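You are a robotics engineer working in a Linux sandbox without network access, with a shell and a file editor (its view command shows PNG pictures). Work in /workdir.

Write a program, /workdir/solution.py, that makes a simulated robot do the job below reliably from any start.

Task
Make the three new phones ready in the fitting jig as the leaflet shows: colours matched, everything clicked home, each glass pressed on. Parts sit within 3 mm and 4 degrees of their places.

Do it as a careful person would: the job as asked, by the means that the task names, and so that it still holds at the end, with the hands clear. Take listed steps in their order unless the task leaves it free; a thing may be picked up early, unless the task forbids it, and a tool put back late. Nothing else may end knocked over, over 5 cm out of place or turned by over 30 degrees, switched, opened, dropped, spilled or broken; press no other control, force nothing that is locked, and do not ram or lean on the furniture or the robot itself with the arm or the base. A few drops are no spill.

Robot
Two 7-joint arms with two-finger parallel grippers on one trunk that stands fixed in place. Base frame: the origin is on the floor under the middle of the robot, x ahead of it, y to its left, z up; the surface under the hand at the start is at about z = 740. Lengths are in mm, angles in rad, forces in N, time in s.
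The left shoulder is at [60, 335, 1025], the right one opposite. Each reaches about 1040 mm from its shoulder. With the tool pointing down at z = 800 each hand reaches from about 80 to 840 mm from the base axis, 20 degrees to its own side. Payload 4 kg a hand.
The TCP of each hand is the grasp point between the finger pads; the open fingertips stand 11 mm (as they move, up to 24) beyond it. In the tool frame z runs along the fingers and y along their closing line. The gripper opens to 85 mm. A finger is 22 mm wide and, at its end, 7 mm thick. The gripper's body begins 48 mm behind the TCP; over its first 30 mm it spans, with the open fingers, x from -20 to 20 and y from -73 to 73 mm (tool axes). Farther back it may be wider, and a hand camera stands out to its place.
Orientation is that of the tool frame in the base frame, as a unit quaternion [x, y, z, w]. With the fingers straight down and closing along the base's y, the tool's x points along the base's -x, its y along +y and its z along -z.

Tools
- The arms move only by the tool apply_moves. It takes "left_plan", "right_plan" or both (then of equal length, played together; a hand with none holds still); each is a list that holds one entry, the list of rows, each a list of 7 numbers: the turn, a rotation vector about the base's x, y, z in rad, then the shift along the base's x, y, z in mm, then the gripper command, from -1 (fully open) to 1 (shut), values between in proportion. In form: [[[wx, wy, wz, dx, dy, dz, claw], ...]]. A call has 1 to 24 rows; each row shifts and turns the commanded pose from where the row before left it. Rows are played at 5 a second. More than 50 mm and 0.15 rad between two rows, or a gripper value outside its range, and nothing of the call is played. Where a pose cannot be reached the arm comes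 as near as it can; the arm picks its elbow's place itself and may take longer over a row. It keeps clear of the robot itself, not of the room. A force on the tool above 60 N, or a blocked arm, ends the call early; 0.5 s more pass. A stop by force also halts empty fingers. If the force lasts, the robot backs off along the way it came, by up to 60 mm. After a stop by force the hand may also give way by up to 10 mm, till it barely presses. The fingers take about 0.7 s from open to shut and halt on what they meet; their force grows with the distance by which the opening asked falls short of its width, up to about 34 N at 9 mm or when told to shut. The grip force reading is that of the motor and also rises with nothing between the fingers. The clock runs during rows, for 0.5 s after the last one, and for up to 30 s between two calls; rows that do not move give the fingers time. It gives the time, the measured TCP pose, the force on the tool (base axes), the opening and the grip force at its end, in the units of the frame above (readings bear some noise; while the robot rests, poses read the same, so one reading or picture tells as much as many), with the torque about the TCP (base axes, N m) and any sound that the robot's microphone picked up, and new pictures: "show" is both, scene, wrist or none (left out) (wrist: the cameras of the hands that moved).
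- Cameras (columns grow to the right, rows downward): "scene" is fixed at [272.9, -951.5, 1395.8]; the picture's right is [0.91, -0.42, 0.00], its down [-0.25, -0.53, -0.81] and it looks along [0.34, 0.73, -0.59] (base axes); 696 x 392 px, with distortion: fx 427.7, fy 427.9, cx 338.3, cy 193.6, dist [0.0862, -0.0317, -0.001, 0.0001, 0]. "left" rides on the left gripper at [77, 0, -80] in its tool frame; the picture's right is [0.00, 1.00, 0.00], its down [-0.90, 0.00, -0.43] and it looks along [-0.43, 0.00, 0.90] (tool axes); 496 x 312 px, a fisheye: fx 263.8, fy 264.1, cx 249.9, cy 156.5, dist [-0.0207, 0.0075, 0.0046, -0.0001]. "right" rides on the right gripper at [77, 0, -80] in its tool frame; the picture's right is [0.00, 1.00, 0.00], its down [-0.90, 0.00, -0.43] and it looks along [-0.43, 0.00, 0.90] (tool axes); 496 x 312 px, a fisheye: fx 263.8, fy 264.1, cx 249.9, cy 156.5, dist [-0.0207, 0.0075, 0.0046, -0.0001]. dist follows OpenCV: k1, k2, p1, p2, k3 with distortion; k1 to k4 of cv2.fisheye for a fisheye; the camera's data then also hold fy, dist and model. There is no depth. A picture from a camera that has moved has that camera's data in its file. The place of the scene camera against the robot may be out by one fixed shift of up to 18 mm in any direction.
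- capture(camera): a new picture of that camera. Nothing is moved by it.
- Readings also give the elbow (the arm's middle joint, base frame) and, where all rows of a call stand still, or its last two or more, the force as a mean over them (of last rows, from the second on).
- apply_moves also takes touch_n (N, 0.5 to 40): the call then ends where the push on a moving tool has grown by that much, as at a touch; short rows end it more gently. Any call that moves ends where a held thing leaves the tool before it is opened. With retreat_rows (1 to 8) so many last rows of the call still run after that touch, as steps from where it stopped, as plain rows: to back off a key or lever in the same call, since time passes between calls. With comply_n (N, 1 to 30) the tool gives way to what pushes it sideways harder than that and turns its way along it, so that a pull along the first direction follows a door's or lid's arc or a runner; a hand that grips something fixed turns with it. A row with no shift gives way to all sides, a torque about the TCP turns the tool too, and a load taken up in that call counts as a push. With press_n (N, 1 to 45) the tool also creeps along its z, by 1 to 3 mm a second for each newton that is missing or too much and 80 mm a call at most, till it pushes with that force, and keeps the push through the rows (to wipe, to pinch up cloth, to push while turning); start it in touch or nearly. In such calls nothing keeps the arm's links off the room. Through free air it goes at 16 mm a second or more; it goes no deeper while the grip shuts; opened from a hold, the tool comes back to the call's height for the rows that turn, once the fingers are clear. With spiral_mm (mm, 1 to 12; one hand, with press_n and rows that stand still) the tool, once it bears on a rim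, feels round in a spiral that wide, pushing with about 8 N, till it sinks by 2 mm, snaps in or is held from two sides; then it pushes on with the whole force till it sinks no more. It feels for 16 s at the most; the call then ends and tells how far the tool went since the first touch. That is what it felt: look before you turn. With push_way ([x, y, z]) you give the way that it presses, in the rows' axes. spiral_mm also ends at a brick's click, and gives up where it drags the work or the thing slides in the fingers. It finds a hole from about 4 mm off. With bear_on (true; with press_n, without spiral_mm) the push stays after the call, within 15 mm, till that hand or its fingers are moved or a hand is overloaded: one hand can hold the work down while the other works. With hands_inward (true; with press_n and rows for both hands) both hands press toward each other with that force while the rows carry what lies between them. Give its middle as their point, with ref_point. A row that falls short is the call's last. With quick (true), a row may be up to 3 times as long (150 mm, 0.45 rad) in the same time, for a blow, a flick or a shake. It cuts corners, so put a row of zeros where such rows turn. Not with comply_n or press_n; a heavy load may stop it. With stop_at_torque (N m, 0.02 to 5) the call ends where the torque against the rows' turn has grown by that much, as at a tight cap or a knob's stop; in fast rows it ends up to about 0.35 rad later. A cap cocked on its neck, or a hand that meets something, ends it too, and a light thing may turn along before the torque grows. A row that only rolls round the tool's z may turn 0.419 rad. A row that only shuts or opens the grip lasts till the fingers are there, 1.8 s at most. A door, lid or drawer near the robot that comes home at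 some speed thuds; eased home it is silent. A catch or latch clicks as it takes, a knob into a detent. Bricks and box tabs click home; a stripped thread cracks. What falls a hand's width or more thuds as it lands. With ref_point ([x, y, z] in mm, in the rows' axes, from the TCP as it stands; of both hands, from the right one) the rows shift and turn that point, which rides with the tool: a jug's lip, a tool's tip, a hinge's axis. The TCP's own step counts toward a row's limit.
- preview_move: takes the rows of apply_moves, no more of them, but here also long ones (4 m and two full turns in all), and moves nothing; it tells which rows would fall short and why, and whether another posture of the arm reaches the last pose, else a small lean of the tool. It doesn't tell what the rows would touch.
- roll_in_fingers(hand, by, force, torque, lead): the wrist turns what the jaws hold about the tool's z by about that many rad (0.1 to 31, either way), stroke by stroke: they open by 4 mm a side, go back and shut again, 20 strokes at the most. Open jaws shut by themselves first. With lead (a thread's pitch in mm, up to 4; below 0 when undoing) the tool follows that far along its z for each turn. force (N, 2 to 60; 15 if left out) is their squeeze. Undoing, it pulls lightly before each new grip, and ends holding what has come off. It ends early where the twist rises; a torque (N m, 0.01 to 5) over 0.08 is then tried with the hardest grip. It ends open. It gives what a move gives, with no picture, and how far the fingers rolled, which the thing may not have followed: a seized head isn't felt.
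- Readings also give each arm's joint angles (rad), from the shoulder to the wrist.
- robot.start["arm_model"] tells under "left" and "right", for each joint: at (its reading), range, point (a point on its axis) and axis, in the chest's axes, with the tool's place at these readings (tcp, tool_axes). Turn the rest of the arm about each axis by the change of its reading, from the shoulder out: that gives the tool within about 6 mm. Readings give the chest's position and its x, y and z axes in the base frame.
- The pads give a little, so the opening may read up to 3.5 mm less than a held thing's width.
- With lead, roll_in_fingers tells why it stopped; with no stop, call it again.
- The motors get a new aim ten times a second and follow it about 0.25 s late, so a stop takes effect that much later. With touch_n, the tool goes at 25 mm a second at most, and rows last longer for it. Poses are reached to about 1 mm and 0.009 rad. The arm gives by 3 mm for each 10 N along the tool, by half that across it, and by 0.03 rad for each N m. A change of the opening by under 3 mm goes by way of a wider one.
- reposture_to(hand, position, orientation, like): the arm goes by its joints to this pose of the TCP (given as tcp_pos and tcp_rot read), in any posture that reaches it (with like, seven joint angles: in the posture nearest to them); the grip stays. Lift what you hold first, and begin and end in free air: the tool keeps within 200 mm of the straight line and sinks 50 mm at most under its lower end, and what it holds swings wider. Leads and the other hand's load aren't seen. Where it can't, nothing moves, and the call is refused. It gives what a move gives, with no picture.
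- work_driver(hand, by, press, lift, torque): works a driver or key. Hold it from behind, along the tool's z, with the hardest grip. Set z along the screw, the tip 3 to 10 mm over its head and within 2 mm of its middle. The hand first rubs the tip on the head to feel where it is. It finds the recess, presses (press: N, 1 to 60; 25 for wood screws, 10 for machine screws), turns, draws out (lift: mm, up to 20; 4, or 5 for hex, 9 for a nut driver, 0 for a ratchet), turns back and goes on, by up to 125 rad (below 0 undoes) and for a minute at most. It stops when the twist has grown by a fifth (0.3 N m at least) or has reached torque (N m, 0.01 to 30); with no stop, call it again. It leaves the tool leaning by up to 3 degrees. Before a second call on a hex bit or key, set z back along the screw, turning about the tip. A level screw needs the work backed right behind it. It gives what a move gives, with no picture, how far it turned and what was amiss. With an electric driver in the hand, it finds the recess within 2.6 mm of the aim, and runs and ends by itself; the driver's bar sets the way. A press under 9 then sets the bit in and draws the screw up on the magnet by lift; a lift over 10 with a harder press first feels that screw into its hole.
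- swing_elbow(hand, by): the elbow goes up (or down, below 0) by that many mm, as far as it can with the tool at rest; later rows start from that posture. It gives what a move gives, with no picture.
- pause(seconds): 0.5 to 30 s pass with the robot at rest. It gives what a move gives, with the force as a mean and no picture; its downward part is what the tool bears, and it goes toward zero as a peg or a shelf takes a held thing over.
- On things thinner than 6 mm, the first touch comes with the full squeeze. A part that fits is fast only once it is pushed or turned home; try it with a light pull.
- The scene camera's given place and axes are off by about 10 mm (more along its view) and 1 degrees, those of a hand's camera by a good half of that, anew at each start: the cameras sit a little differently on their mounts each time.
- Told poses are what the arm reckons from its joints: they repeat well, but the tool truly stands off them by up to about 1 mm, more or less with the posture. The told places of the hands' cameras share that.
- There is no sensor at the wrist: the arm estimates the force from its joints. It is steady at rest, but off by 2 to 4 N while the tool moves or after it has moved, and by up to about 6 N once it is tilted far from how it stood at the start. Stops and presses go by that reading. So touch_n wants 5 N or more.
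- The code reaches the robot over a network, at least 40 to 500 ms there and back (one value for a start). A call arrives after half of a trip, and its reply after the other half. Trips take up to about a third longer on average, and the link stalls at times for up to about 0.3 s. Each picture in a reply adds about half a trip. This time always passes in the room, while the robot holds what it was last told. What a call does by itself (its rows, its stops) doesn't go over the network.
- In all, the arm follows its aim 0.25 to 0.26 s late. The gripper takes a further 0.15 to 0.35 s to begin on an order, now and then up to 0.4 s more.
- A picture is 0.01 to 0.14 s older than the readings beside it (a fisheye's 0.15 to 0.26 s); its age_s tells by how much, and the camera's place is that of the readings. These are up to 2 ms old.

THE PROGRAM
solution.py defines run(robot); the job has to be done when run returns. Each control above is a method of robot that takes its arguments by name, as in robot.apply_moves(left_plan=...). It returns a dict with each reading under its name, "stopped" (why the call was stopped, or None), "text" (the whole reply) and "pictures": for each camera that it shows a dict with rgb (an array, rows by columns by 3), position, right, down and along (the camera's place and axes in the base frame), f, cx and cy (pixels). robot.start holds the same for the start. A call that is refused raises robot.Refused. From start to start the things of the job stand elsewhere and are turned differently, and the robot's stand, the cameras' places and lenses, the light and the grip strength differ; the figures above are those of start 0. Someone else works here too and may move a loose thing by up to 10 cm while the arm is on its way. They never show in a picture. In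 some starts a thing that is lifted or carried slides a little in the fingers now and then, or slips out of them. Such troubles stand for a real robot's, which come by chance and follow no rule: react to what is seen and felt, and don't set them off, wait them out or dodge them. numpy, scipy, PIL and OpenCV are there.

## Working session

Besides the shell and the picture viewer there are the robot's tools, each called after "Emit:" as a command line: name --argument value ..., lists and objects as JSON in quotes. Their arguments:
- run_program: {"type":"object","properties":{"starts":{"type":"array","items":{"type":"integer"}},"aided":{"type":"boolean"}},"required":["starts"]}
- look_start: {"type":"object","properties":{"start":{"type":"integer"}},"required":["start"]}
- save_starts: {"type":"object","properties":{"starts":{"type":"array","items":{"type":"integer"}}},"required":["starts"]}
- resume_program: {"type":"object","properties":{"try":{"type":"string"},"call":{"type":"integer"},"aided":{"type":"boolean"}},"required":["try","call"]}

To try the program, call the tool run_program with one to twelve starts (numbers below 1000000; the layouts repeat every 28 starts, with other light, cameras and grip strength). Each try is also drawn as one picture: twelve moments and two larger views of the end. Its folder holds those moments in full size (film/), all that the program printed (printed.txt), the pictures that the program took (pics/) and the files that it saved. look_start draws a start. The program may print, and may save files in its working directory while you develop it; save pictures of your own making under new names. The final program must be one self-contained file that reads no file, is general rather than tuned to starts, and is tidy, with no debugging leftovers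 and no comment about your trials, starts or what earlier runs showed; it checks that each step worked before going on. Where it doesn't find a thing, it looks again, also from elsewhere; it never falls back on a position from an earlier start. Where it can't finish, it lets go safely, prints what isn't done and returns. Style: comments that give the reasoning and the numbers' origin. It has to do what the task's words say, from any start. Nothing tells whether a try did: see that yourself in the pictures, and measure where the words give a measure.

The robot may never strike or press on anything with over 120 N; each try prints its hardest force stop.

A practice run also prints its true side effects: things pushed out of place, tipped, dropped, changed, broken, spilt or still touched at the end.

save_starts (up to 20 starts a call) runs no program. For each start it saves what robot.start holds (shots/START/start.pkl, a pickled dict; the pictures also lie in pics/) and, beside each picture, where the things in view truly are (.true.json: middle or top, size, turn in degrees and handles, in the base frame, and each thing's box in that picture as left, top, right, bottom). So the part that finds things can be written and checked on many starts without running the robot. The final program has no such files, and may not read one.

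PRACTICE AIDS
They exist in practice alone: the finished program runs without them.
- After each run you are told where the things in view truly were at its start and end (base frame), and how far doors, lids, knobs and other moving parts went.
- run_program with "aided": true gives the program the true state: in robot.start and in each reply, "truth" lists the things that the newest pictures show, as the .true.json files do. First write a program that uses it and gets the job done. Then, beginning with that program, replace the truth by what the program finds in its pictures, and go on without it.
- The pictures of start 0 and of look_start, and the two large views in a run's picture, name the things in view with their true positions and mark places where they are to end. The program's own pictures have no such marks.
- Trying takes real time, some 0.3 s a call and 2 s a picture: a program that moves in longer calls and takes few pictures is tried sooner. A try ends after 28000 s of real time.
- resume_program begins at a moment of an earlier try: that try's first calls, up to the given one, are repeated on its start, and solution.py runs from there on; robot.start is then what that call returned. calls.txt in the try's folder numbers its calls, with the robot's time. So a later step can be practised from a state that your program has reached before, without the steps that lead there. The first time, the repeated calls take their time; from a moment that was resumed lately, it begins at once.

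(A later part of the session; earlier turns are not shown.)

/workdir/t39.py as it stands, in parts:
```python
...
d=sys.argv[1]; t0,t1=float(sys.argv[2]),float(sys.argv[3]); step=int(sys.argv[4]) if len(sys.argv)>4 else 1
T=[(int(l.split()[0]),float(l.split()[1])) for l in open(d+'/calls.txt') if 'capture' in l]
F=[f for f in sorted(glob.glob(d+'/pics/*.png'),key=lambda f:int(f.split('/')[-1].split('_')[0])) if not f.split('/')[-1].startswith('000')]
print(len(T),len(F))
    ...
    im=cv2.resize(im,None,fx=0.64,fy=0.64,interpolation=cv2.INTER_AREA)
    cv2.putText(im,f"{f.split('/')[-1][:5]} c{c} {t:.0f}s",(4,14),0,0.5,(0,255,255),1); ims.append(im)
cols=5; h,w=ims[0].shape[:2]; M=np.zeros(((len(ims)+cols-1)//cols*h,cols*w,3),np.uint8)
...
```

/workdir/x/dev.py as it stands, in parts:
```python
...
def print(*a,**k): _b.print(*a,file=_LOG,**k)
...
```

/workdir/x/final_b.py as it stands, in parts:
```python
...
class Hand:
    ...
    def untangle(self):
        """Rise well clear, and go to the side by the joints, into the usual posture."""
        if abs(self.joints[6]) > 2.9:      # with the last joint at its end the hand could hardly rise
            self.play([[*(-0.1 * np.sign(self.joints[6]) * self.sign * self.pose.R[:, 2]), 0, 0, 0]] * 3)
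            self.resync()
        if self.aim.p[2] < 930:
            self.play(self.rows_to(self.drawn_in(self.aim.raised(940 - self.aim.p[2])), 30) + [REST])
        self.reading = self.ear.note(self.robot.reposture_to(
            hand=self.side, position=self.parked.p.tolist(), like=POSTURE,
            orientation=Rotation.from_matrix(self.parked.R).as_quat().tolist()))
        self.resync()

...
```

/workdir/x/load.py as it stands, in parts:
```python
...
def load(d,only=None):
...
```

View /workdir/runs/035_start1028/film.png

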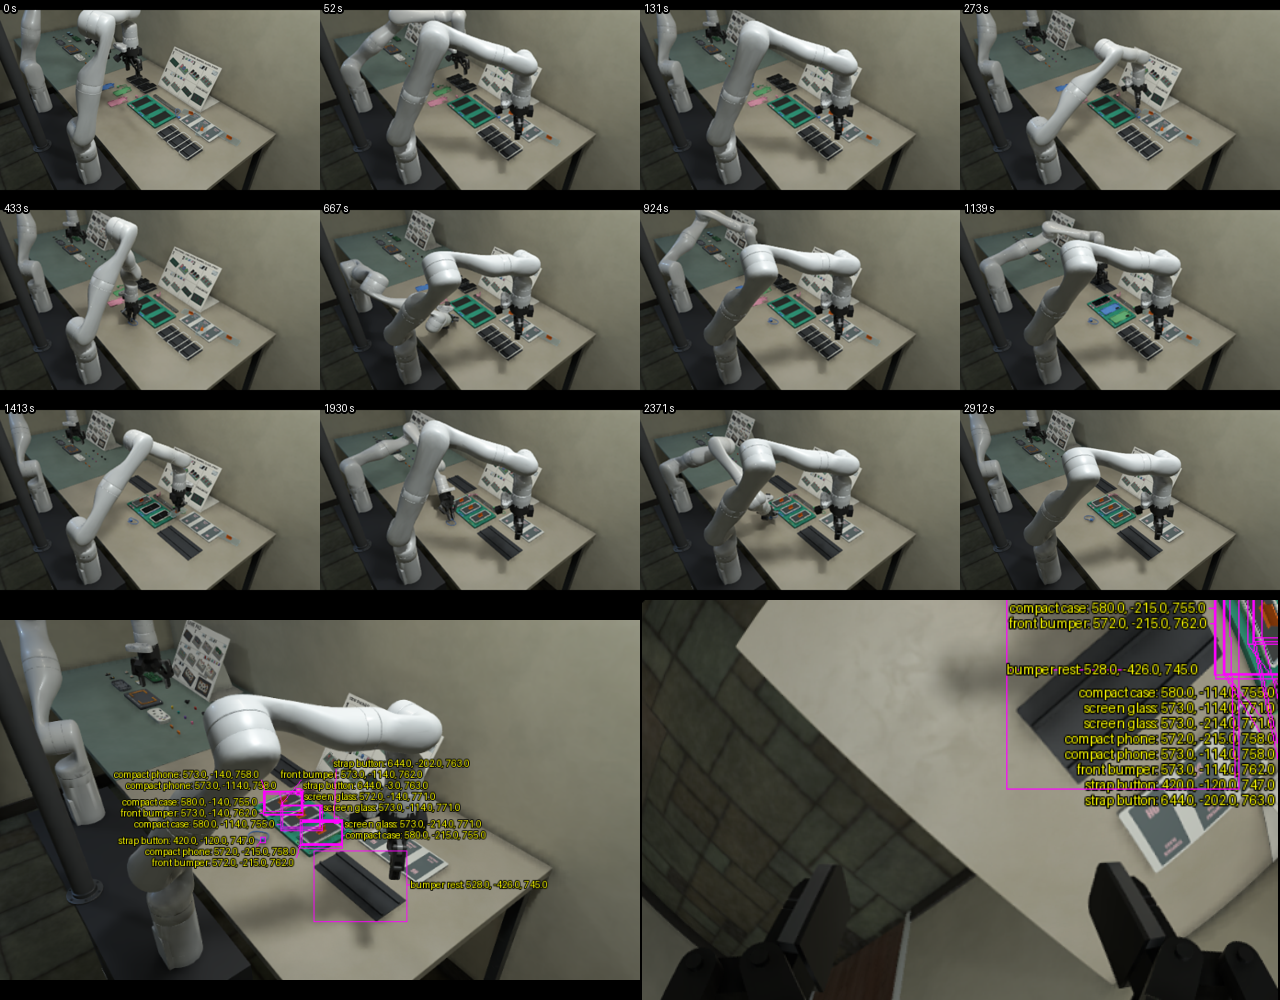

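```bash
cd /workdir; cat > t41.py <<'E'
import glob,json,sys,numpy as np,cv2
d=sys.argv[1]; t0,t1=float(sys.argv[2]),float(sys.argv[3]); P=np.array(eval(sys.argv[4]),float)
T=[(int(l.split()[0]),float(l.split()[1])) for l in open(d+'/calls.txt') if 'capture' in l]
F=[f for f in sorted(glob.glob(d+'/pics/*.png'),key=lambda f:int(f.split('/')[-1].split('_')[0])) if not f.split('/')[-1].startswith('000')]
ims=[];last=-99
sel=[(c,t,f) for (c,t),f in zip(T,F) if t0<=t<=t1]
for i,(c,t,f) in enumerate(sel):
    j=json.load(open(f[:-3]+'json'))
    R=np.array([j['right'],j['down'],j['along']]); q=R@(P-j['position'])
    if np.linalg.norm(q)>290 or q[2]<0.75*np.linalg.norm(q): continue
    if t-last<14: continue
    last=t
    r=np.hypot(*q[:2]); th=np.arctan2(r,q[2]); cc=q[:2]/r*th*j['f']+[j['cx'],j['cy']]
    im=cv2.imread(f); im=np.clip(im*(125/np.median(im)),0,255).astype(np.uint8)
    s=1.5;h=70; M=np.array([[-s,0,s*(h+cc[0])],[0,-s,s*(h+cc[1])]]); o=cv2.warpAffine(im,M,(int(2*h*s),)*2,flags=cv2.INTER_CUBIC)
    cv2.putText(o,f"{f.split('/')[-1][:5]} c{c} {t:.0f}s",(4,14),0,0.45,(0,255,255),1); ims.append(o)
cols=7; h,w=ims[0].shape[:2]; M=np.zeros(((len(ims)+cols-1)//cols*h,cols*w,3),np.uint8)
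for k,i in enumerate(ims): M[k//cols*h:k//cols*h+h,k%cols*w:k%cols*w+w]=i
cv2.imwrite('v/m.png',M); print(len(ims))
E
python3 t41.py runs/035_start1028 380 2912 "(435,-120,745)"
```

```text
69
```

View /workdir/v/m.png

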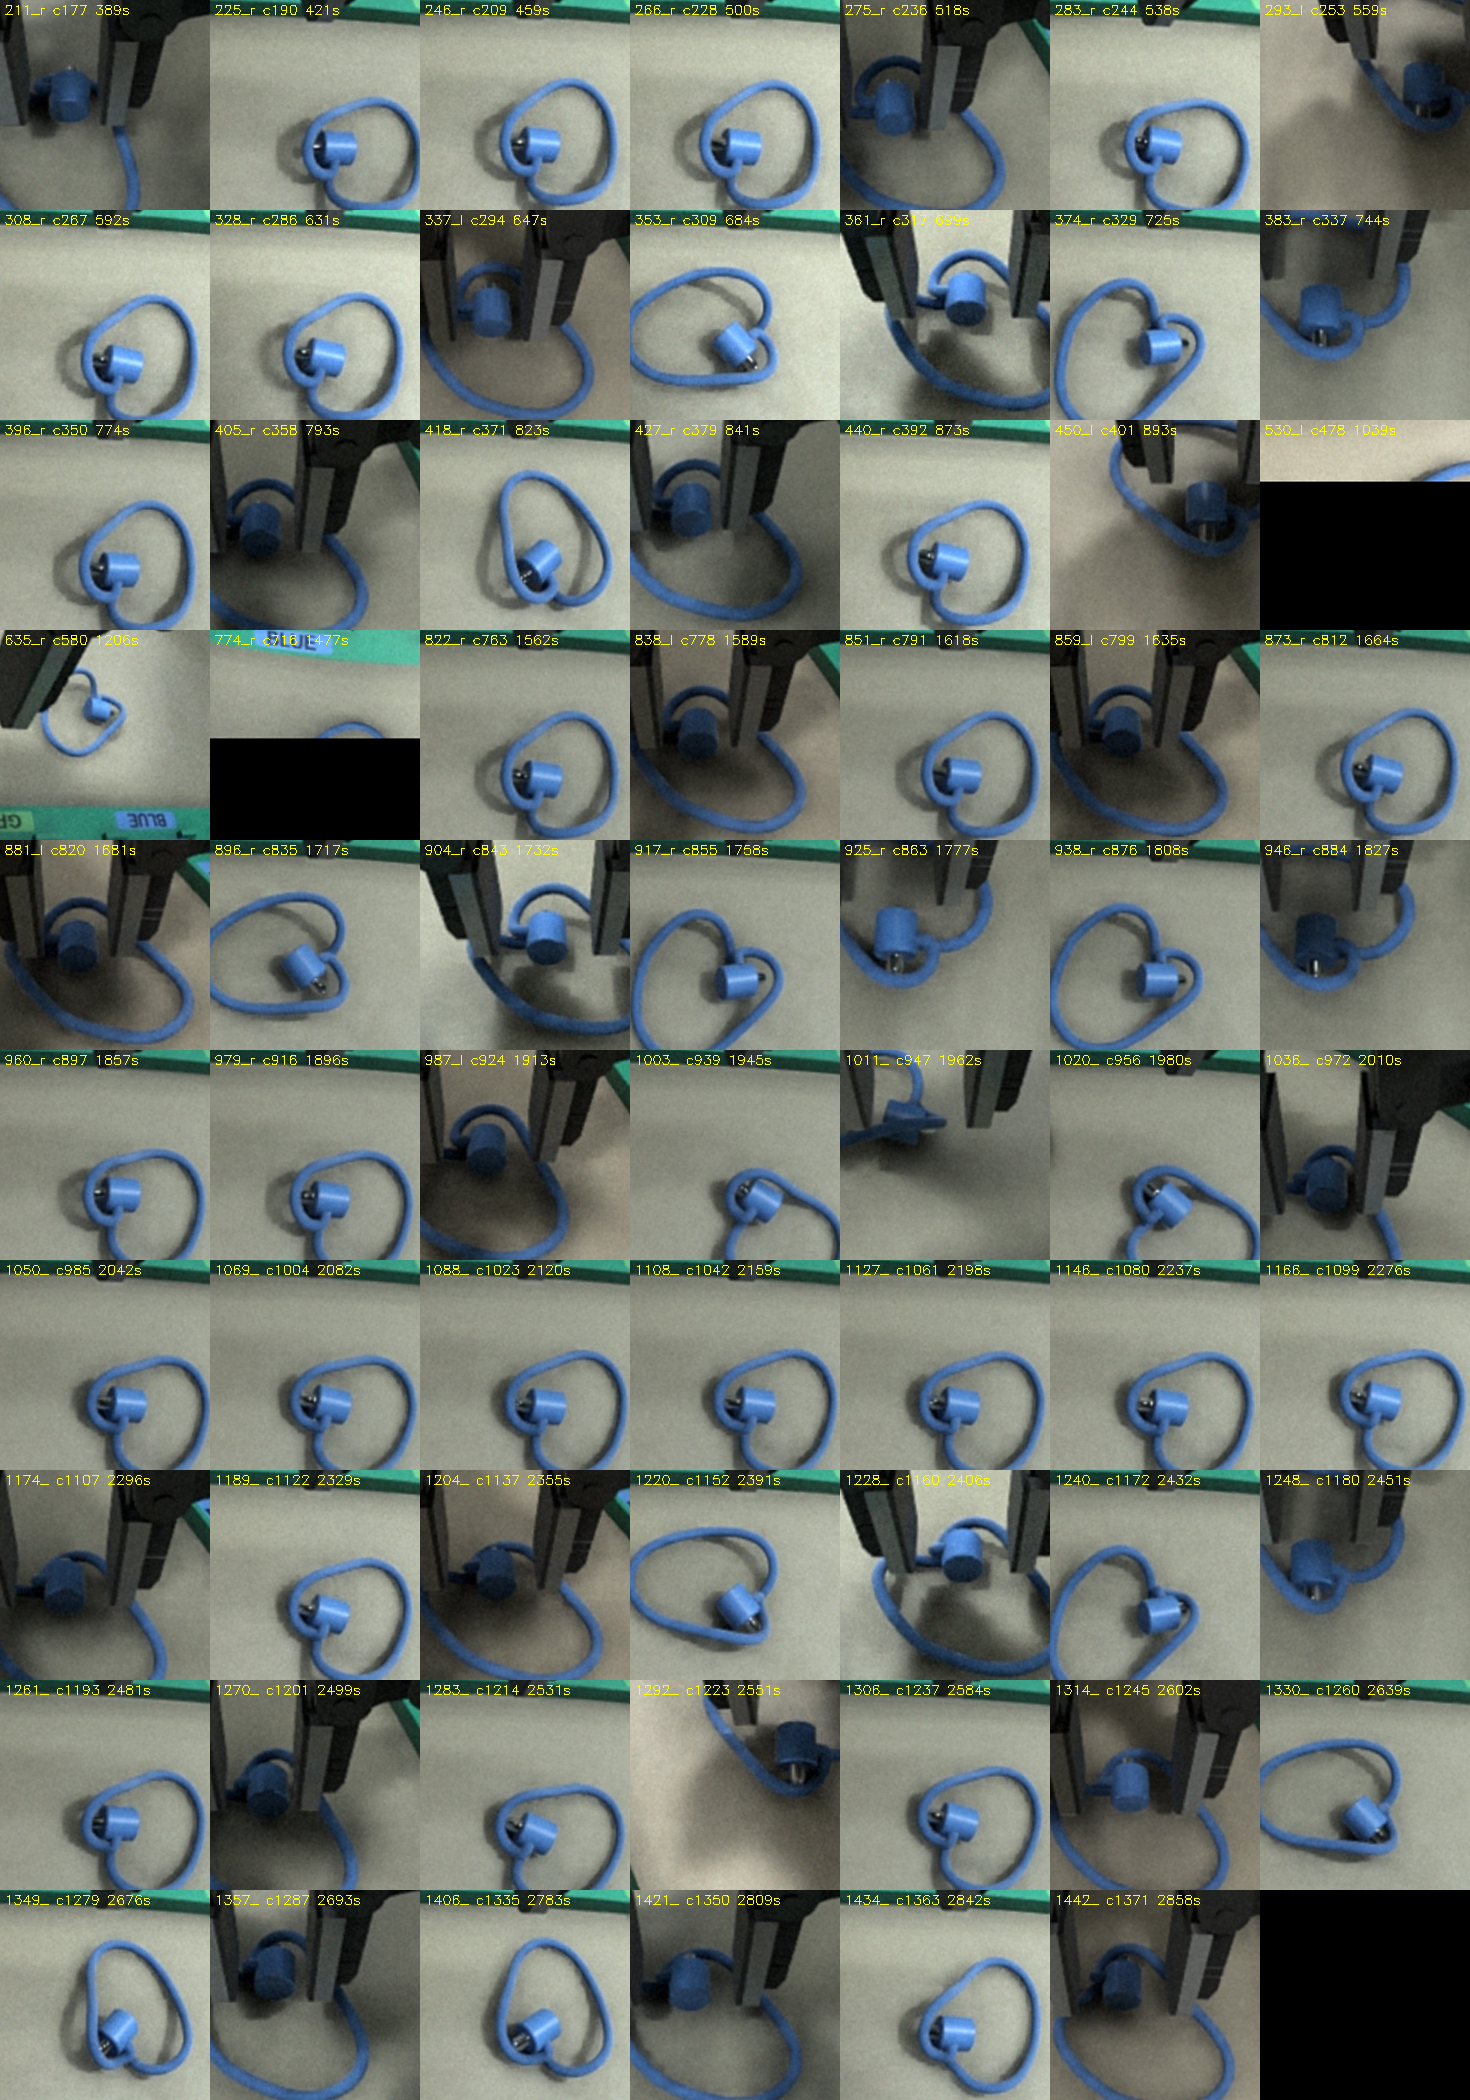

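```bash
cd /workdir; cat src/g_room.py | sed -n 1,330p; cat x/dev.py x/trace.py; sed -n 178,215p runs/035_start1028/calls.txt | tr '\n' ';'
```

```text
# ---------------------------------------------------------------- the room

FIELD = np.array([600.0, -50.0, TABLE]), (320, 660)    # what the hands can work on: middle, half sizes
# Where each hand's camera looks from 280 mm up; the pictures overlap by a part's length.
SURVEY = {"left": [(440, 430), (440, 200), (720, 430), (720, 200), (740, 0)],
          "right": [(440, -20), (440, -240), (440, -470), (720, -500), (720, -260)]}
PATIENCE = 2400.0                      # s, over two minutes for each of the 18 moves; then nothing is tried twice


def gaps(points, boxes):
    """How near the points come to each box; below 0 inside it."""
    x, y, yaw, half_x, half_y, top = np.array(boxes).T
    dx, dy, cos, sin = points[:, :1] - x, points[:, 1:2] - y, np.cos(yaw), np.sin(yaw)
    return np.maximum(np.maximum(abs(dx * cos + dy * sin) - half_x, abs(dy * cos - dx * sin) - half_y),
                      points[:, 2:] - top).min(0)


def crowding(points, boxes, inside=np.inf):
    """A cost that begins 3 mm from an obstacle, and jumps by `inside` within one."""
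    room = gaps(points, boxes)
    return float((np.maximum(1 - room / 3, 0) ** 2).sum()) + (inside if room.min() < 0 else 0)


def same_place(pose, share, other):
    """Whether a fit is that of the thing at another pose. Shifted along it, most edges still match."""
    x, y, _ = abs(other.local(pose.p))
    return abs(np.sin(pose.yaw - other.yaw)) < 0.15 and y < 8 and x < (8 if share > 0.8 else 70)


@dataclass(eq=False)
class Loose:
    """A flat part that is not home yet, where it was last seen or let go."""
    part: Part
    pose: Pose
    missed: int = 0                    # how many grips at it have failed in a row

    @property
    def name(self):
        return self.part.name

    def overlaps(self, other):
        outline = self.pose.place(rounded_outline(*self.part.size[:2], self.part.size[3], 6.0)[0])
        return (rounded_distance(other.pose.local(outline), *other.part.size[:2], other.part.size[3]).min() < 0
                or flat_distance(self.pose.p, other.pose.p) < 20)


class Strap:
    """A strap as it was last seen: its button's pose, and points along its cord."""

    def __init__(self, colour):
        self.colour, self.name = colour, f"{colour} strap's button"
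        self.pose, self.cord = None, np.zeros((1, 3))
        self.missed = 0                # how many grips at it have failed in a row
        self.pinned = False

    @property
    def awkward(self):
        """Whether the button had better be laid anew than be tried again as it lies."""
        return self.missed >= 2


class Room:
    """What is known about the table and the things on it."""

    def __init__(self, robot):
        self.ear = Ear()
        self.earlier = 0               # how many of the ear's sounds came before the present step
        self.hands = [Hand(robot, side, self.ear) for side in ("left", "right")]
        self.hand = self.hands[1]      # the one at work; the other one is parked
        self.bays, self.holder = {}, None
        self.survey, self.stands, self.loose = None, [], []
        self.seated = {colour: [] for colour in COLOURS}
        self.straps = {colour: Strap(colour) for colour in COLOURS}
        self.rounds = 0                # how often the table has been surveyed anew
        self.blanks = []               # places that proved to hold no such thing: name, point
        self.failed = []               # the tool's poses at the grips that have failed

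    @property
    def heard(self):
        """The sounds of the present step."""
        return self.ear.sounds[self.earlier:]

    @property
    def clicked(self):
        return self.heard[-1:] == ["snap"]

    @property
    def joint_lost(self):
        """Whether fewer joints hold, by the ear's count, than the finished steps have made."""
        return self.ear.joints < (sum(part.snaps for parts in self.seated.values() for part in parts)
                                  + sum(strap.pinned for strap in self.straps.values()))

    @property
    def late(self):
        return self.hand.reading["time"] > PATIENCE

    def begin_step(self):
        self.earlier = len(self.ear.sounds)

    def use(self, hand):
        self.other(hand).park()
        self.hand = hand
        return hand

    def other(self, hand):
        return self.hands[hand is self.hands[0]]

    def hand_near(self, point):
        """The hand at work, unless the point lies well on the other one's side."""
        if self.hand.sign * point[1] < -60:
            self.use(self.other(self.hand))
        return self.hand

    def learn(self):
        """Calibrate both cameras, find the fixed things, and note where the loose ones lie."""
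        close, wide = [], []
        for hand in self.hands:
            hand.untangle()
        for hand in self.hands[::-1]:
            close += calibrate(self.use(hand))
            wide += self.sweep(hand)
        self.survey = Survey(wide)
        self.bays, self.holder = read_labels(close), find_holder(close)
        leaflet = find_leaflet(close + wide, self.holder)
        for hand in self.hands:
            hand.leaflet = hand.jig @ leaflet
        # Bumpers before phones, as their stand, seen through them, is dark and has a phone's shape.
        for part in (*map(Case, COLOURS), Bumper(), Phone(), Glass()):
            self.search(part)
        self.note_straps()

    def sweep(self, hand, height=280.0, aside=0.0):
        hand.set_opening(OPEN)
        views = []
        for x, y in SURVEY[hand.side]:
            hand.travel(hand.view_pose(np.array([x, y, TABLE]), height, aside=aside), 900)
            views.append(hand.look())
        return views

    def look_round(self):
        """Survey the table anew, each time from other places."""
        self.rounds += 1
        height, aside = 240 + 20 * (self.rounds % 3), 0.15 * (-1) ** self.rounds
        hands = self.hand, self.other(self.hand)
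        self.survey = Survey([view for hand in hands for view in self.sweep(self.use(hand), height, aside)])

    def withdraw(self):
        for hand in self.hands:
            hand.park()

    # -- places, as a hand reckons them

    def bay(self, hand, colour, part):
        return hand.jig @ Pose.level(0, self.bays[colour], part.seat)

    def hole(self, hand, colour):
        """The hole in the strap holder behind that colour's bay."""
        return (hand.jig @ self.holder).place([0, HOLE_PITCH * np.sign(self.bays[colour]), 0])

    def eyelet(self, hand, colour):
        return self.bay(hand, colour, Case).place(Case.EYELET)

    def obstacles(self, but=None):
        """Boxes round all that is known, but for one loose part or strap."""
        jig = self.hand.jig
        boxes = [[0, 0, 0, 9999, 9999, TABLE], *self.stands, box(jig, 0, 0, *np.divide(JIG_SIZE, 2), 0),
                 box(jig @ self.holder, 0, 0, 12, 120, 0)]
        for y, end, side in product(BAYS, (1, -1), (1, -1)):    # the bays' corner brackets
            boxes += [box(jig, 56 * end, y + 34.5 * side, 13, 2.5, 5), box(jig, 66.5 * end, y + 28 * side, 2.5, 9, 5)]
        for colour, parts in self.seated.items():
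            boxes += [b for part in parts for b in part.boxes(self.bay(self.hand, colour, part))]
        boxes += [b for thing in self.loose if thing is not but for b in thing.part.boxes(thing.pose)]
        return boxes + [box(Pose.level(*strap.pose.p), 0, 0, 8, 8, 8)
                        for strap in self.straps.values() if strap is not but and strap.pose is not None]

    def misgiving(self, tools):
        """A cost for each failed grip that these poses of the tool resemble: something unseen may be in the way."""
        return sum(3.0 * (np.linalg.norm(tools.p - tool.p, axis=-1) < 8)
                   * (tools.R[..., 2] @ tool.R[:, 2] > np.cos(0.15))
                   * (abs(tools.R[..., 1] @ tool.R[:, 1]) > np.cos(0.3)) for tool in self.failed)

    def free_spot(self, near, half_x, half_y, but=None):
        """A bare place of that size on the table before the jig, within both hands' reach."""
        boxes = self.obstacles(but)[1:]
        cords = np.concatenate([strap.cord for strap in self.straps.values() if strap is not but])
        area = level_grid([0, 0, 0], half_x, half_y, 10.0).reshape(-1, 3)
        spots = level_grid([420, 0, TABLE], 60, 240, 20.0).reshape(-1, 3)

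        def merit(spot):
            on_cord = np.max(abs(cords - spot)[:, :2] - [half_x, half_y], axis=1).min()
            return min(gaps(spot + area - 20 * Z, boxes).min(), on_cord, 10) - 0.01 * flat_distance(spot, near)
        return max(spots, key=merit)

    def spare_place(self, thing):
        """A pose on the table with room for a flat part and the fingers beside it."""
        return Pose.level(*self.free_spot(np.array([440, 0, TABLE]), 75, 50, but=thing))

    # -- finding things in the survey

    def is_blank(self, name, point):
        return any(name == other and flat_distance(point, place) < 30 for other, place in self.blanks)

    def in_bay(self, pose, share):
        """Whether a fit is that of a bay: a pad, or a part that is home."""
        return any(same_place(pose, share, self.hand.jig @ Pose.level(0, y, 0)) for y in BAYS)

    def is_other(self, thing, pose, share):
        """Whether a fit is that of another loose part, or of one of the same kind that is home."""
        others = [other.pose for other in self.loose if other is not thing]
        others += [self.bay(self.hand, colour, part) for colour, parts in self.seated.items()
                   for part in parts if part.name == thing.part.name]
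        return any(same_place(pose, share, other) for other in others)

    def behind_leaflet(self, points):
        """The leaflet stands up, so in a chart of the table it covers a widening strip."""
        q = self.hand.leaflet.local(points)
        return (q[..., 0] > 0) & (abs(q[..., 1]) < LEAFLET_HALF + 0.7 * q[..., 0])

    def search(self, part):
        """Note the likeliest parts of that kind in the survey, as many as are still wanted."""
        home = [other.name for parts in self.seated.values() for other in parts].count(part.name)
        count = (1 if isinstance(part, Case) else 3) - home
        self.loose = [thing for thing in self.loose if thing.part.name != part.name]
        found = [hit for height in {TABLE, TABLE + part.rest} for hit in part.spot(self.survey, *FIELD, height)]
        roughs = [rough for _, rough in sorted(found, key=lambda hit: -hit[0])
                  if not self.behind_leaflet(rough.p) and not self.is_blank(part.name, rough.p)]
        # From so high up the marks may not show. Most parts lie level, while false fits tend to lean.
        fits = [part.settle(rough, self.survey.view_of(rough.p), unmarked=0.75) for rough in roughs[:14]]
        things = []
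        for pose, share in sorted(fits, key=lambda fit: -fit[1] * (1 if fit[0].tilt < 0.02 else 0.7)):
            thing = Loose(part, pose)
            if (len(things) < count and share > 0.3
                    and not self.in_bay(pose, share) and not self.is_other(thing, pose, share)
                    and all(flat_distance(pose.p, other.pose.p) > 20 for other in things)):
                things.append(thing)
                self.loose.append(thing)
                if part.rest and abs(pose.p[2] - TABLE - part.rest) < 3 and pose.tilt < 0.05 and not self.rounds:
                    self.stands += part.stand(pose)

    def strap_patches(self, source, colour, centre, reach):
        """Patches of that colour, apart from its case and the print, the most strap-like first.

        Each comes as its thickest point, where the button should be, and all its points.
        """
        grid = level_grid([*centre[:2], TABLE + 10], *reach, 1.5)
        value, seen = source.chart(colour, grid)
        label = self.hand.jig.local(grid) - [-77, self.bays[colour], 0]
        mask = (value > 0.5) & seen & ~self.behind_leaflet(grid) & (rounded_distance(label, 14, 56, 1) > 2)
        cases = [thing.pose for thing in self.loose if thing.part.feature == colour]
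        for case in cases + [self.bay(self.hand, colour, Case)] * bool(self.seated[colour]):
            mask &= rounded_distance(case.local(grid), 127, 62, 9) > 5
            mask &= flat_distance(grid, case.place(Case.EYELET)) > 11
        mask = cv2.morphologyEx(mask.astype(np.uint8), cv2.MORPH_OPEN, np.ones((2, 2)))
        depth = cv2.distanceTransform(mask, cv2.DIST_L2, 3)
        count, labels = cv2.connectedComponents(cv2.dilate(mask, np.ones((7, 7))))
        patches = []
        for inside in ((labels == k) & (mask > 0) for k in range(1, count)):
            area = inside.sum() * 1.5 ** 2
            if 100 < area < 3000:      # a whole strap covers about 1000 square mm
                patches.append((abs(np.log(area / 1000)), grid[inside][depth[inside].argmax()], grid[inside][::5]))
        return [patch[1:] for patch in sorted(patches, key=lambda patch: patch[0])]

    def note_straps(self):
        """Note where the survey shows the straps."""
        for strap in self.straps.values():
            for _, points in self.strap_patches(self.survey, strap.colour, *FIELD)[:1]:
                strap.cord = points
import pickle, time as _t
np.set_printoptions(precision=1,suppress=True,linewidth=170)
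import builtins as _b
_LOG=open('log.txt','w',buffering=1)
def print(*a,**k): _b.print(*a,file=_LOG,**k)
TAG=['']; NSHOT=[0]; TRUTH={}
_look=Hand.look
def _dev_look(self):
    r=self.ear.note(self.robot.capture(camera=self.side)); p=r['pictures'][self.side]
    v=View(p,self); v.truth=r.get('truth'); v.n=NSHOT[0]
    import sys as _s
    f=_s._getframe(1); names=[]
    while f and len(names)<4: names.append(f.f_code.co_name); f=f.f_back
    pickle.dump(dict(pic=p,side=self.side,truth=v.truth,tag=TAG[0],by=names,reading={k:x for k,x in self.reading.items() if k not in('pictures','text','arm_model')},
        mount=self.mount,white=self.white,jig=None if self.jig is None else (self.jig.p,self.jig.R)),open(f'p{NSHOT[0]:03d}.pkl','wb'))
    NSHOT[0]+=1
    return v
Hand.look=_dev_look
_play=Hand.play
_STD=('time','tcp_pos','tcp_rot','wrist_force','mean force','torque','gripper_width','grasp_force','joint angles','elbow','joints allow','chest ')
NCALL=[0]
def _dev_play(self,rows,**o):
    s=_play(self,rows,**o)
    ex=[x[:200] for x in self.reading['text'].split('\n') if x and not any(k in x.split(':')[0] for k in _STD)]
    ex=[('TOUCH' if 'force on the tool changed' in e and 'touch_n' in o else e) for e in ex]
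    if ex: print('      >>',self.side[0],'t',self.reading['time'],self.pose.p,ex)
    return s
Hand.play=_dev_play
def st(h,tag=''):
    e=h.aim.inverse()@h.pose
    print(tag,h.side[0],'t',h.reading['time'],h.pose.p,'err',h.pose.p-h.aim.p,Rotation.from_matrix(e.R).as_rotvec()*1000,'F',h.reading[h.side+'_wrist_force'],'w',h.width,'g',h.reading[h.side+'_grasp_force'],'q',np.round(h.reading[h.side+'_joint angles'],1),'yaw %.2f'%h.yaw)
import functools as _f, traceback as _tb
LAST={'truth':[]}
_l2=Hand.look
def _look2(self):
    v=_l2(self); LAST['truth']=v.truth or []; LAST['n']=v.n; return v
Hand.look=_look2
_N={'phone':'compact phone','bumper':'front bumper','glass':'screen glass'}
def _tr(name,p):
    n=_N.get(name,'strap button' if 'strap' in name else 'compact case')
    T=[t for t in LAST['truth'] if t['name']==n]
    if not T: return ''
    t=min(T,key=lambda t:np.linalg.norm(np.array(t['centre'])-p))
    return f"| true-est {np.array(t['centre'])-p} yaw {t['yaw']+90:.0f} tilt {t['tilt']}"
def _ps(p): return f"{p.p} y{np.degrees(p.yaw):.1f} t{np.degrees(p.tilt):.1f}"
def _thing(t):
    if isinstance(t,Loose): return f"{t.part.name} {_ps(t.pose)} "+_tr(t.part.name,t.pose.place([7.5*isinstance(t.part,Case),0,t.part.size[2]/2]))
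    return f"{t.colour} {_ps(t.pose)} "+_tr('strap',t.pose.place([0,0,-3]))
def _lean(p): return int(np.degrees(angle_between(p.R[:,2],-Z)))
def _wrap(name,after=None,before=None):
    f=globals()[name]
    @_f.wraps(f)
    def g(*a,**k):
        if before: print(before(*a,**k))
        r=f(*a,**k)
        if after:
            s=after(r,*a,**k)
            if s: print('  ',s)
        return r
    globals()[name]=g
_wrap('fit_part',before=lambda room,part,c:f"== {part.name} -> {c} t={room.hand.reading['time']} pic {NSHOT[0]}")
_wrap('park_strap',before=lambda room,c:f"== park {c} t={room.hand.reading['time']} pic {NSHOT[0]}")
_wrap('pin_strap',before=lambda room,c:f"== pin {c} t={room.hand.reading['time']} pic {NSHOT[0]}")
_wrap('find_again',lambda r,room,t,v:f"p{v.n} find {r} {_thing(t)}")
_wrap('look_aside',lambda r,t,v:f"stereo {_thing(t)}")
_wrap('steady_leaflet',lambda r,h,y:f"steady {h.side} {h.pose.p} F {h.reading[h.side+'_wrist_force']}")
_wrap('take_part',lambda h,room,t,g:h and f"took {h.hand.side} w{h.hand.width} pitch {_lean(h.grip)} tool yaw {np.degrees(h.hand.yaw):.0f} {_thing(t)}")
_wrap('find_button',lambda r,V,c,near,*a:f"p{V[0].n} button score {r[1]:.2f} near {near[:2]} "+('' if r[0] is None else _ps(r[0])+_tr('strap',r[0].place([0,0,-3]))))
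_wrap('plan_button',lambda r,room,c,g:'no plan' if r is None else f"plan {r[0].hand.side} pick {_lean(r[0].tool)} put {_lean(r[1]@r[0].grip)} goal {_ps(r[1])}")
_wrap('plan_cord',lambda h,room,s:'no cord plan' if h is None else f"cord plan {h.hand.side} {_ps(h.tool)}")
_wrap('take_button',lambda r,room,h:f"took w{h.hand.width}")
_wrap('lower_part',lambda tool,h,goal:f"touch err {h.hand.pose.p-tool.p} rot {Rotation.from_matrix(h.hand.pose.R@tool.R.T).as_rotvec()*1000} F {h.hand.reading[h.hand.side+'_wrist_force']}")
_wrap('let_go',before=lambda h:f"   release {_ps(h.hand.pose@h.grip.inverse())} F {h.hand.reading[h.hand.side+'_wrist_force']} w{h.hand.width}->{h.opening} joints {h.hand.ear.joints}")
_wrap('misfit',lambda r,t,g,v:f"p{v.n} misfit {r:.1f} goal {_ps(g)} {_thing(t)}")
_wrap('push_on',lambda r,room,p,o,f,**k:f"pushed {p(room.hand)} joints {room.ear.joints}")
_wrap('find_hole',lambda r,room,h,g,hops:f"hole at {h.hand.pose.p-(g@h.grip).p}")
_press=Hand.press
def _press2(self,f,rows=5,**o):
    p=self.pose.p; _press(self,f,rows,**o); print('      press',f,o,'moved',self.pose.p-p,'F',self.reading[self.side+'_wrist_force'])
Hand.press=_press2
_ih=Part.in_hand
def _in_hand(self,e,v):
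    p=_ih(self,e,v)
    if p is None: print(f'   p{v.n} in hand None')
    else:
        d=e.inverse()@p; print(f'   p{v.n} in hand',d.p,Rotation.from_matrix(d.R).as_rotvec()*1000,_tr(self.name,p.place([7.5*isinstance(self,Case),0,self.size[2]/2])))
    return p
Part.in_hand=_in_hand
_persist=persist
def persist(room,tries,step,*a):
    def guarded(*b):
        try: return step(*b)
        except (Setback,room.hand.robot.Refused): raise
        except Exception: print('CRASH',_tb.format_exc()); raise Setback('crash')
    return _persist(room,tries,guarded,*a)
_run=run
_T0=_t.time()
def run(robot):
    try: _run(robot)
    except Cap: print('CAPPED')
    except BaseException: print(_tb.format_exc()); raise
    print('END t',robot.pause(seconds=0.5)['time'],'pics',NSHOT[0],'wall',int(_t.time()-_T0),'cpu',int(_t.process_time()))
class Cap(BaseException): pass
CAP=[2700]
_p3=Hand.play
def _play3(self,rows,**o):
    if self.reading['time']>CAP[0]: raise Cap()
    return _p3(self,rows,**o)
Hand.play=_play3
_ut=Hand.untangle
def _ut2(self):
    q=np.round(self.joints,2); _ut(self); print('   untangle',self.side,'t',self.reading['time'],list(map(float,q)),'->',list(map(float,np.round(self.joints,2))),self.pose.p)
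Hand.untangle=_ut2
178 390.0 s apply_moves;179 392.4 s apply_moves;180 394.1 s apply_moves;181 395.2 s apply_moves;182 399.8 s apply_moves;183 401.5 s apply_moves;184 405.3 s apply_moves;185 406.4 s apply_moves;186 407.9 s apply_moves;187 409.9 s apply_moves;188 415.4 s apply_moves;189 420.4 s apply_moves;190 420.6 s capture;191 422.3 s apply_moves;192 422.5 s capture;193 424.0 s apply_moves;194 424.2 s capture;195 428.5 s apply_moves;196 433.2 s apply_moves;197 433.4 s capture;198 434.8 s apply_moves;199 437.0 s apply_moves;200 438.3 s apply_moves;201 439.4 s apply_moves;202 443.6 s apply_moves;203 445.4 s apply_moves;204 449.1 s apply_moves;205 450.7 s apply_moves;206 452.3 s apply_moves;207 453.8 s apply_moves;208 458.3 s apply_moves;209 458.6 s capture;210 460.3 s apply_moves;211 460.5 s capture;212 462.0 s apply_moves;213 462.2 s capture;214 467.1 s apply_moves;215 471.8 s apply_moves;
```

```bash
cd /workdir; sed -n '/^class Hand/,$p' src/b_hand.py; sed -n '/^def find_button/,$p' src/f_buttons.py
```

```text
class Hand:
    """One arm. It keeps the commanded pose, since every row counts on from that."""

    def __init__(self, robot, side, ear):
        self.robot, self.side, self.ear = robot, side, ear
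        self.sign = 1 if side == "left" else -1
        self.shoulder = np.array([60.0, 335.0 * self.sign, 1025.0])
        self.reading = robot.start
        self.mount = np.zeros(6)       # the camera's offset from its told place, mm and mrad
        self.white = None              # the table's colour as this camera shows it
        self.leaflet = None            # the middle of the leaflet's foot, once that is known
        self.jig = None                # the jig as this arm reckons it; its own errors cancel
        self.opening = OPEN
        self.load = None               # what the fingers hold
        self.resync()

    # -- readings

    @property
    def pose(self):
        return Pose(np.array(self.reading[f"{self.side}_tcp_pos"], float),
                    Rotation.from_quat(self.reading[f"{self.side}_tcp_rot"]).as_matrix())

    @property
    def width(self):
        return float(self.reading[f"{self.side}_gripper_width"])

    @property
    def force(self):
        return np.array(self.reading[f"{self.side}_wrist_force"], float)

    @property
    def joints(self):
        return self.reading[f"{self.side}_joint angles"]

    @property
    def tangled(self):
        """Whether the shoulder or the wrist has flipped over, into a posture that soon runs into a joint's end."""
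        _, shoulder, swivel, _, twist, bend, _ = self.joints
        return shoulder < 0 or abs(swivel) > 1.8 or abs(twist) > 2.7 or bend < 0

    def resync(self):
        """Take the measured pose for the commanded one; true in free air only."""
        self.aim = self.pose
        rough = self.middle_yaw(self.aim) - self.sign * self.joints[6]
        self.yaw = rough + wrap(yaw_and_lean(self.aim.R)[0] - rough)    # whole turns included

    def look(self):
        return View(self.ear.note(self.robot.capture(camera=self.side))["pictures"][self.side], self)

    # -- what the arm can reach

    def bearing(self, point):
        return float(np.arctan2(*(point - self.shoulder)[1::-1]))

    def wrist(self, pose):
        """With the elbow up: the distance from shoulder to wrist, and the wrist's bend, roll and twist."""
        axis = pose.R[..., 2]
        span = pose.p - WRIST_TO_TCP * axis - self.shoulder
        length = np.linalg.norm(span, axis=-1, keepdims=True)
        along = (UPPER_ARM ** 2 - FOREARM ** 2 + length ** 2) / (2 * length)
        up = unit(Z - span * span[..., 2:] / length ** 2)
        forearm = unit(span - span / length * along - up * np.sqrt(np.maximum(UPPER_ARM ** 2 - along ** 2, 0)))
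        hinge = unit(np.cross(forearm, axis))
        bend, twist = (np.arccos(np.clip((a * b).sum(-1), -1, 1))
                       for a, b in ((forearm, axis), (hinge, unit(np.cross(Z, span)))))
        x, y, _ = np.moveaxis((hinge[..., None, :] @ pose.R)[..., 0, :], -1, 0)
        return length[..., 0], bend, np.arctan2(-self.sign * x, -y), twist

    def strain(self, pose):
        """A cost that grows toward the arm's limits, and is endless out of its reach."""
        length, bend, roll, twist = self.wrist(pose)
        # Near zero bend the wrist's joints line up and would have to spin round; past it they flip.
        fine = (WRIST_SPAN[0] < length) & (length < WRIST_SPAN[1]) & (0.3 < bend) & (bend < WRIST_BEND) & (twist < 2.3)
        # A leaning tool's roll changes by up to 0.3 as it is raised, so it keeps further from the joint's end.
        leaning = ramp(pose.R[..., 2, 2], -0.92, -0.7)
        cost = (ramp(length, 690, 712) ** 2 + ramp(bend, 0.55, 0.3) ** 2 + 4 * ramp(twist, 1.3, 2.3)
                + 0.7 * ramp(abs(roll), 2.9, np.pi) + 4 * leaning * ramp(abs(roll), 2.6, 3.0))
        return np.where(fine, 0.7 * cost, np.inf)

    def leaflet_gap(self, pose, opening):
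        """The room left between the hand and the leaflet."""
        if self.leaflet is None:
            return np.inf
        x, y, z = self.leaflet.local(pose.place(hand_hull(opening))).T
        return np.maximum((LEAFLET_LEAN * z - x) / np.hypot(1, LEAFLET_LEAN), abs(y) - LEAFLET_HALF).min()

    def drawn_in(self, pose):
        """The pose, moved toward the shoulder till it is in reach and off the leaflet."""
        inward = -heading(self.bearing(pose.p))
        while ((self.wrist(pose)[0] > WRIST_SPAN[1] - 1 or self.leaflet_gap(pose, self.opening) < 10)
               and flat_distance(pose.p, self.shoulder) > 300):
            pose = pose.shifted(3 * inward)
        return pose

    def leaning_out(self, pose):
        """The pose, leaning about the TCP as far as it takes to reach it."""
        about = np.cross(heading(self.bearing(pose.p)), Z)
        for _ in range(10):
            if self.wrist(pose)[0] > WRIST_SPAN[1] - 1:
                pose = Pose(pose.p, turn(0.03 * about) @ pose.R)
        return self.drawn_in(pose)

    def middle_yaw(self, pose):
        """The yaw at which, in that place and with that lean, the last joint is in the middle of its range."""
        middle = self.bearing(pose.p) + self.sign * np.pi
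        return middle + wrap(yaw_and_lean(pose.R)[0] + self.sign * self.wrist(pose)[2] - middle)

    def wound_yaw(self, pose):
        """The pose's yaw, with as many whole turns as keep the last joint in its range."""
        (yaw, lean), middle = yaw_and_lean(pose.R), self.middle_yaw(pose)
        return yaw if abs(yaw - middle) < WRIST_ROLL and np.linalg.norm(lean) < 0.45 else middle + wrap(yaw - middle)

    def easy_yaw(self, point):
        """The yaw nearest to zero that leaves the last joint short of its end."""
        return self.sign * max(0.0, self.sign * self.bearing(point) + 0.15)

    # -- moves

    def play(self, rows, **options):
        """Play rows of (turn, shift) with the present opening, 24 to a call."""
        claw = 1 - 2 * self.opening / OPEN
        for first in range(0, len(rows), 24):
            plan = [[*map(float, row), claw] for row in rows[first:first + 24]]
            self.reading = self.ear.note(self.robot.apply_moves(**{f"{self.side}_plan": [plan]}, **options))
            if self.reading["stopped"]:
                break
        return self.reading["stopped"]

    def way_to(self, goal, step, yaw=None):
        """Poses from the commanded one to goal, and the last one's yaw; yaw and lean change evenly."""
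        near = self.yaw if yaw is None else yaw
        yaw = near + wrap(yaw_and_lean(goal.R)[0] - near)
        lean_from, lean_to = yaw_and_lean(self.aim.R)[1], yaw_and_lean(goal.R)[1]
        turning = np.hypot(yaw - self.yaw, np.linalg.norm(lean_to - lean_from))
        count = int(np.ceil(max(np.linalg.norm(goal.p - self.aim.p) / step, turning / 0.125, 1)))
        return [Pose(self.aim.p + t * (goal.p - self.aim.p),
                     tool_axes(self.yaw + t * (yaw - self.yaw), lean_from + t * (lean_to - lean_from)))
                for t in np.arange(1, count + 1) / count], yaw

    def rows_to(self, goal, step, yaw=None):
        poses, self.yaw = self.way_to(goal, step, yaw)
        rows = [[*Rotation.from_matrix(after.R @ before.R.T).as_rotvec(), *(after.p - before.p)]
                for before, after in zip([self.aim] + poses, poses)]
        self.aim = goal
        return rows

    def glide(self, rows):
        """Play rows through free air, and check that the hand got there."""
        stopped = self.play(rows)
        miss = self.aim.inverse() @ self.pose
        self.resync()
        if stopped:
            raise Setback(f"the {self.side} hand was stopped on its way ({stopped})")
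        if np.linalg.norm(miss.p) > 5 or Rotation.from_matrix(miss.R).magnitude() > 0.04:
            raise FellShort(f"the {self.side} hand fell short of its goal")

    def move(self, goal, step=45.0):
        """A short straight move."""
        self.glide(self.rows_to(goal, step) + [REST])

    def home_in(self, goal):
        """The same, and then once more to take up the 1 mm or so that the arm lags by."""
        self.move(goal, 20.0)
        self.move(goal)

    def route(self, goal, height):
        """Rows that go up to `height` if the hand is lower, across while it turns, and down to the goal.

        The arm follows 0.25 s late, so it rests for a row at each corner.
        """
        rows, yaw = [], self.wound_yaw(goal)
        if self.aim.p[2] < height - 5:
            rows += self.rows_to(self.drawn_in(self.aim.raised(height - self.aim.p[2])), 30) + [REST]
        above = self.drawn_in(goal.raised(height - goal.p[2])) if goal.p[2] < height - 5 else goal
        if min(self.leaflet_gap(pose, self.opening) for pose in self.way_to(above, 20, yaw)[0]) < 5:
            # Turning, the camera sweeps a circle of 100 mm; that is done well before the leaflet.
            for pose, its_yaw in ((self.aim, None), (above, yaw)):
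                back = min(self.leaflet.p[0] - 120 - pose.p[0], 0)
                rows += self.rows_to(pose.shifted(back * X), 45, its_yaw) + [REST]
        rows += self.rows_to(above, 45, yaw) + [REST]
        if above is not goal:
            rows += self.rows_to(goal, 30) + [REST]
        return rows

    def travel(self, goal, height):
        """Take that route; where a joint comes to its end on it, once more from a fresh posture."""
        if self.tangled:
            self.untangle()
        try:
            self.glide(self.route(goal, height))
        except FellShort:
            self.untangle()
            self.glide(self.route(goal, height))

    def untangle(self):
        """Rise well clear, and go to the side by the joints, into the usual posture."""
        if abs(self.joints[6]) > 2.9:      # with the last joint at its end the hand could hardly rise
            self.play([[*(-0.1 * np.sign(self.joints[6]) * self.sign * self.pose.R[:, 2]), 0, 0, 0]] * 3)
            self.resync()
        if self.aim.p[2] < 930:
            self.play(self.rows_to(self.drawn_in(self.aim.raised(940 - self.aim.p[2])), 30) + [REST])
        self.reading = self.ear.note(self.robot.reposture_to(
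            hand=self.side, position=self.parked.p.tolist(), like=POSTURE,
            orientation=Rotation.from_matrix(self.parked.R).as_quat().tolist()))
        self.resync()

    def set_opening(self, opening):
        self.opening = opening
        self.play([REST])
        return self.width

    def descend(self, goal, touch=6.0, step=1.5):
        """Creep to goal till something is touched. Gives how much of the way was left."""
        way = unit(goal.p - self.aim.p)
        if self.play(self.rows_to(goal, step), touch_n=touch):
            self.aim = goal.shifted(way * ((self.pose.p - goal.p) @ way))
        return float((goal.p - self.pose.p) @ way)

    def press(self, force, rows=5, **options):
        """Push down, then take the push off, lest the fingers jump as they open. Lift next.

        Pressing straight down, the arm also pushes outward with a third of the force, so it is
        aimed inward by as much. It gives by 0.6 mm a newton.
        """
        way = unit(-Z - heading(self.bearing(self.pose.p)) / 3)
        self.play([REST] * rows, press_n=force, push_way=way.tolist(), **options)
        push = self.force[2]
        if push > 6:
            self.play([[0, 0, 0, *(-0.6 * (push - 3) * way / 3)]] * 3 + [REST])

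    def lift(self, by):
        """Straight up from wherever a press or a stop has left the hand."""
        count = int(np.ceil(by / 15))
        rows = [[0, 0, 0, 0, 0, by / count]] * count + [REST]
        stopped = self.play(rows)
        if stopped and self.load is None:      # what both fingertips have pushed on counts as held
            stopped = self.play(rows)
        self.resync()
        if stopped:
            raise Setback(f"the {self.side} hand was stopped as it rose ({stopped})")

    @property
    def parked(self):
        """Out to its own side, clear of the other arm's work, and so far out that the upper arm is not upright."""
        spot = np.array([450.0, 600.0 * self.sign, 1000.0])
        return Pose(spot, tool_axes(self.easy_yaw(spot)))

    def park(self):
        if np.linalg.norm(self.aim.p - self.parked.p) > 10:
            self.travel(self.parked, 900.0)

    def view_pose(self, target, height, back=0.3, aside=0.0, yaw=None):
        """A pose with the camera `height` over target, and back * height short of it.

        With the fingers straight down the camera looks 0.44 rad ahead, and what lies
        between -0.15 and 0.6 rad is clear of the fingers. For far things the tool leans.
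        """
        yaw = self.easy_yaw(target) if yaw is None else yaw
        outward = heading(self.bearing(target))
        for lean in (0.0, 0.08, 0.16, 0.24):
            camera = target + height * (Z - back * heading(yaw) + aside * heading(yaw + np.pi / 2) - lean * outward)
            axes = tool_axes(yaw, lean * np.cross(outward, Z))
            pose = Pose(camera - axes @ CAMERA_IN_TOOL, axes)
            if self.strain(pose) < np.inf:
                break
        return self.drawn_in(pose)


def find_button(views, colour, near, reach, avoid=()):
    """The pose of the button of that colour within `reach` of a point, and its score.

    It is not looked for at the points in `avoid`, such as a case's eyelet, which looks alike.
    """
    scorers = [ButtonView(view, colour) for view in views]
    level = level_grid([*near[:2], 0], reach, reach, 1.5).reshape(-1, 3)
    centres = np.concatenate([level + z * Z for z in np.arange(TABLE + 7, TABLE + 42, 2.0)])
    for point in avoid:
        centres = centres[np.linalg.norm(centres - point, axis=1) > 9]
    # Cheap tests first: the colour in every picture, then edges all round.
    pixels = [view.project(centres) for view in views]
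    seen = np.array([sample(view.clear, uv) > 0.99 for view, uv in zip(views, pixels)])
    coloured = np.array([sample(scorer.depth, uv) > 0.5 for scorer, uv in zip(scorers, pixels)])
    centres = centres[(coloured | ~seen).all(0) & (seen.sum(0) >= 2)]
    if len(centres) == 0:
        return None, 0.0
    seen, ringed = map(np.array, zip(*(scorer.blob(centres) for scorer in scorers)))
    centres = centres[np.argsort(-(ringed * seen).sum(0) / (seen.sum(0) + 1.5))[:500]]
    axes = axes_to_try()
    pairs = np.repeat(centres, len(axes), 0), np.tile(axes, (len(centres), 1))
    scores = np.concatenate([joint_score(scorers, pairs[0][some], pairs[1][some])
                             for some in np.array_split(np.arange(len(pairs[0])), 20)])
    tries = []
    for _ in range(6):
        best = scores.argmax()
        tries.append(polish_button(scorers, pairs[0][best], pairs[1][best]))
        alike = (np.linalg.norm(pairs[0] - pairs[0][best], axis=1) < 5) & (abs(pairs[1] @ pairs[1][best]) > 0.85)
        scores[alike] = -9
    score, centre, axis = max(tries, key=lambda found: found[0])
    return button_frame(scorers, centre, axis), score
```

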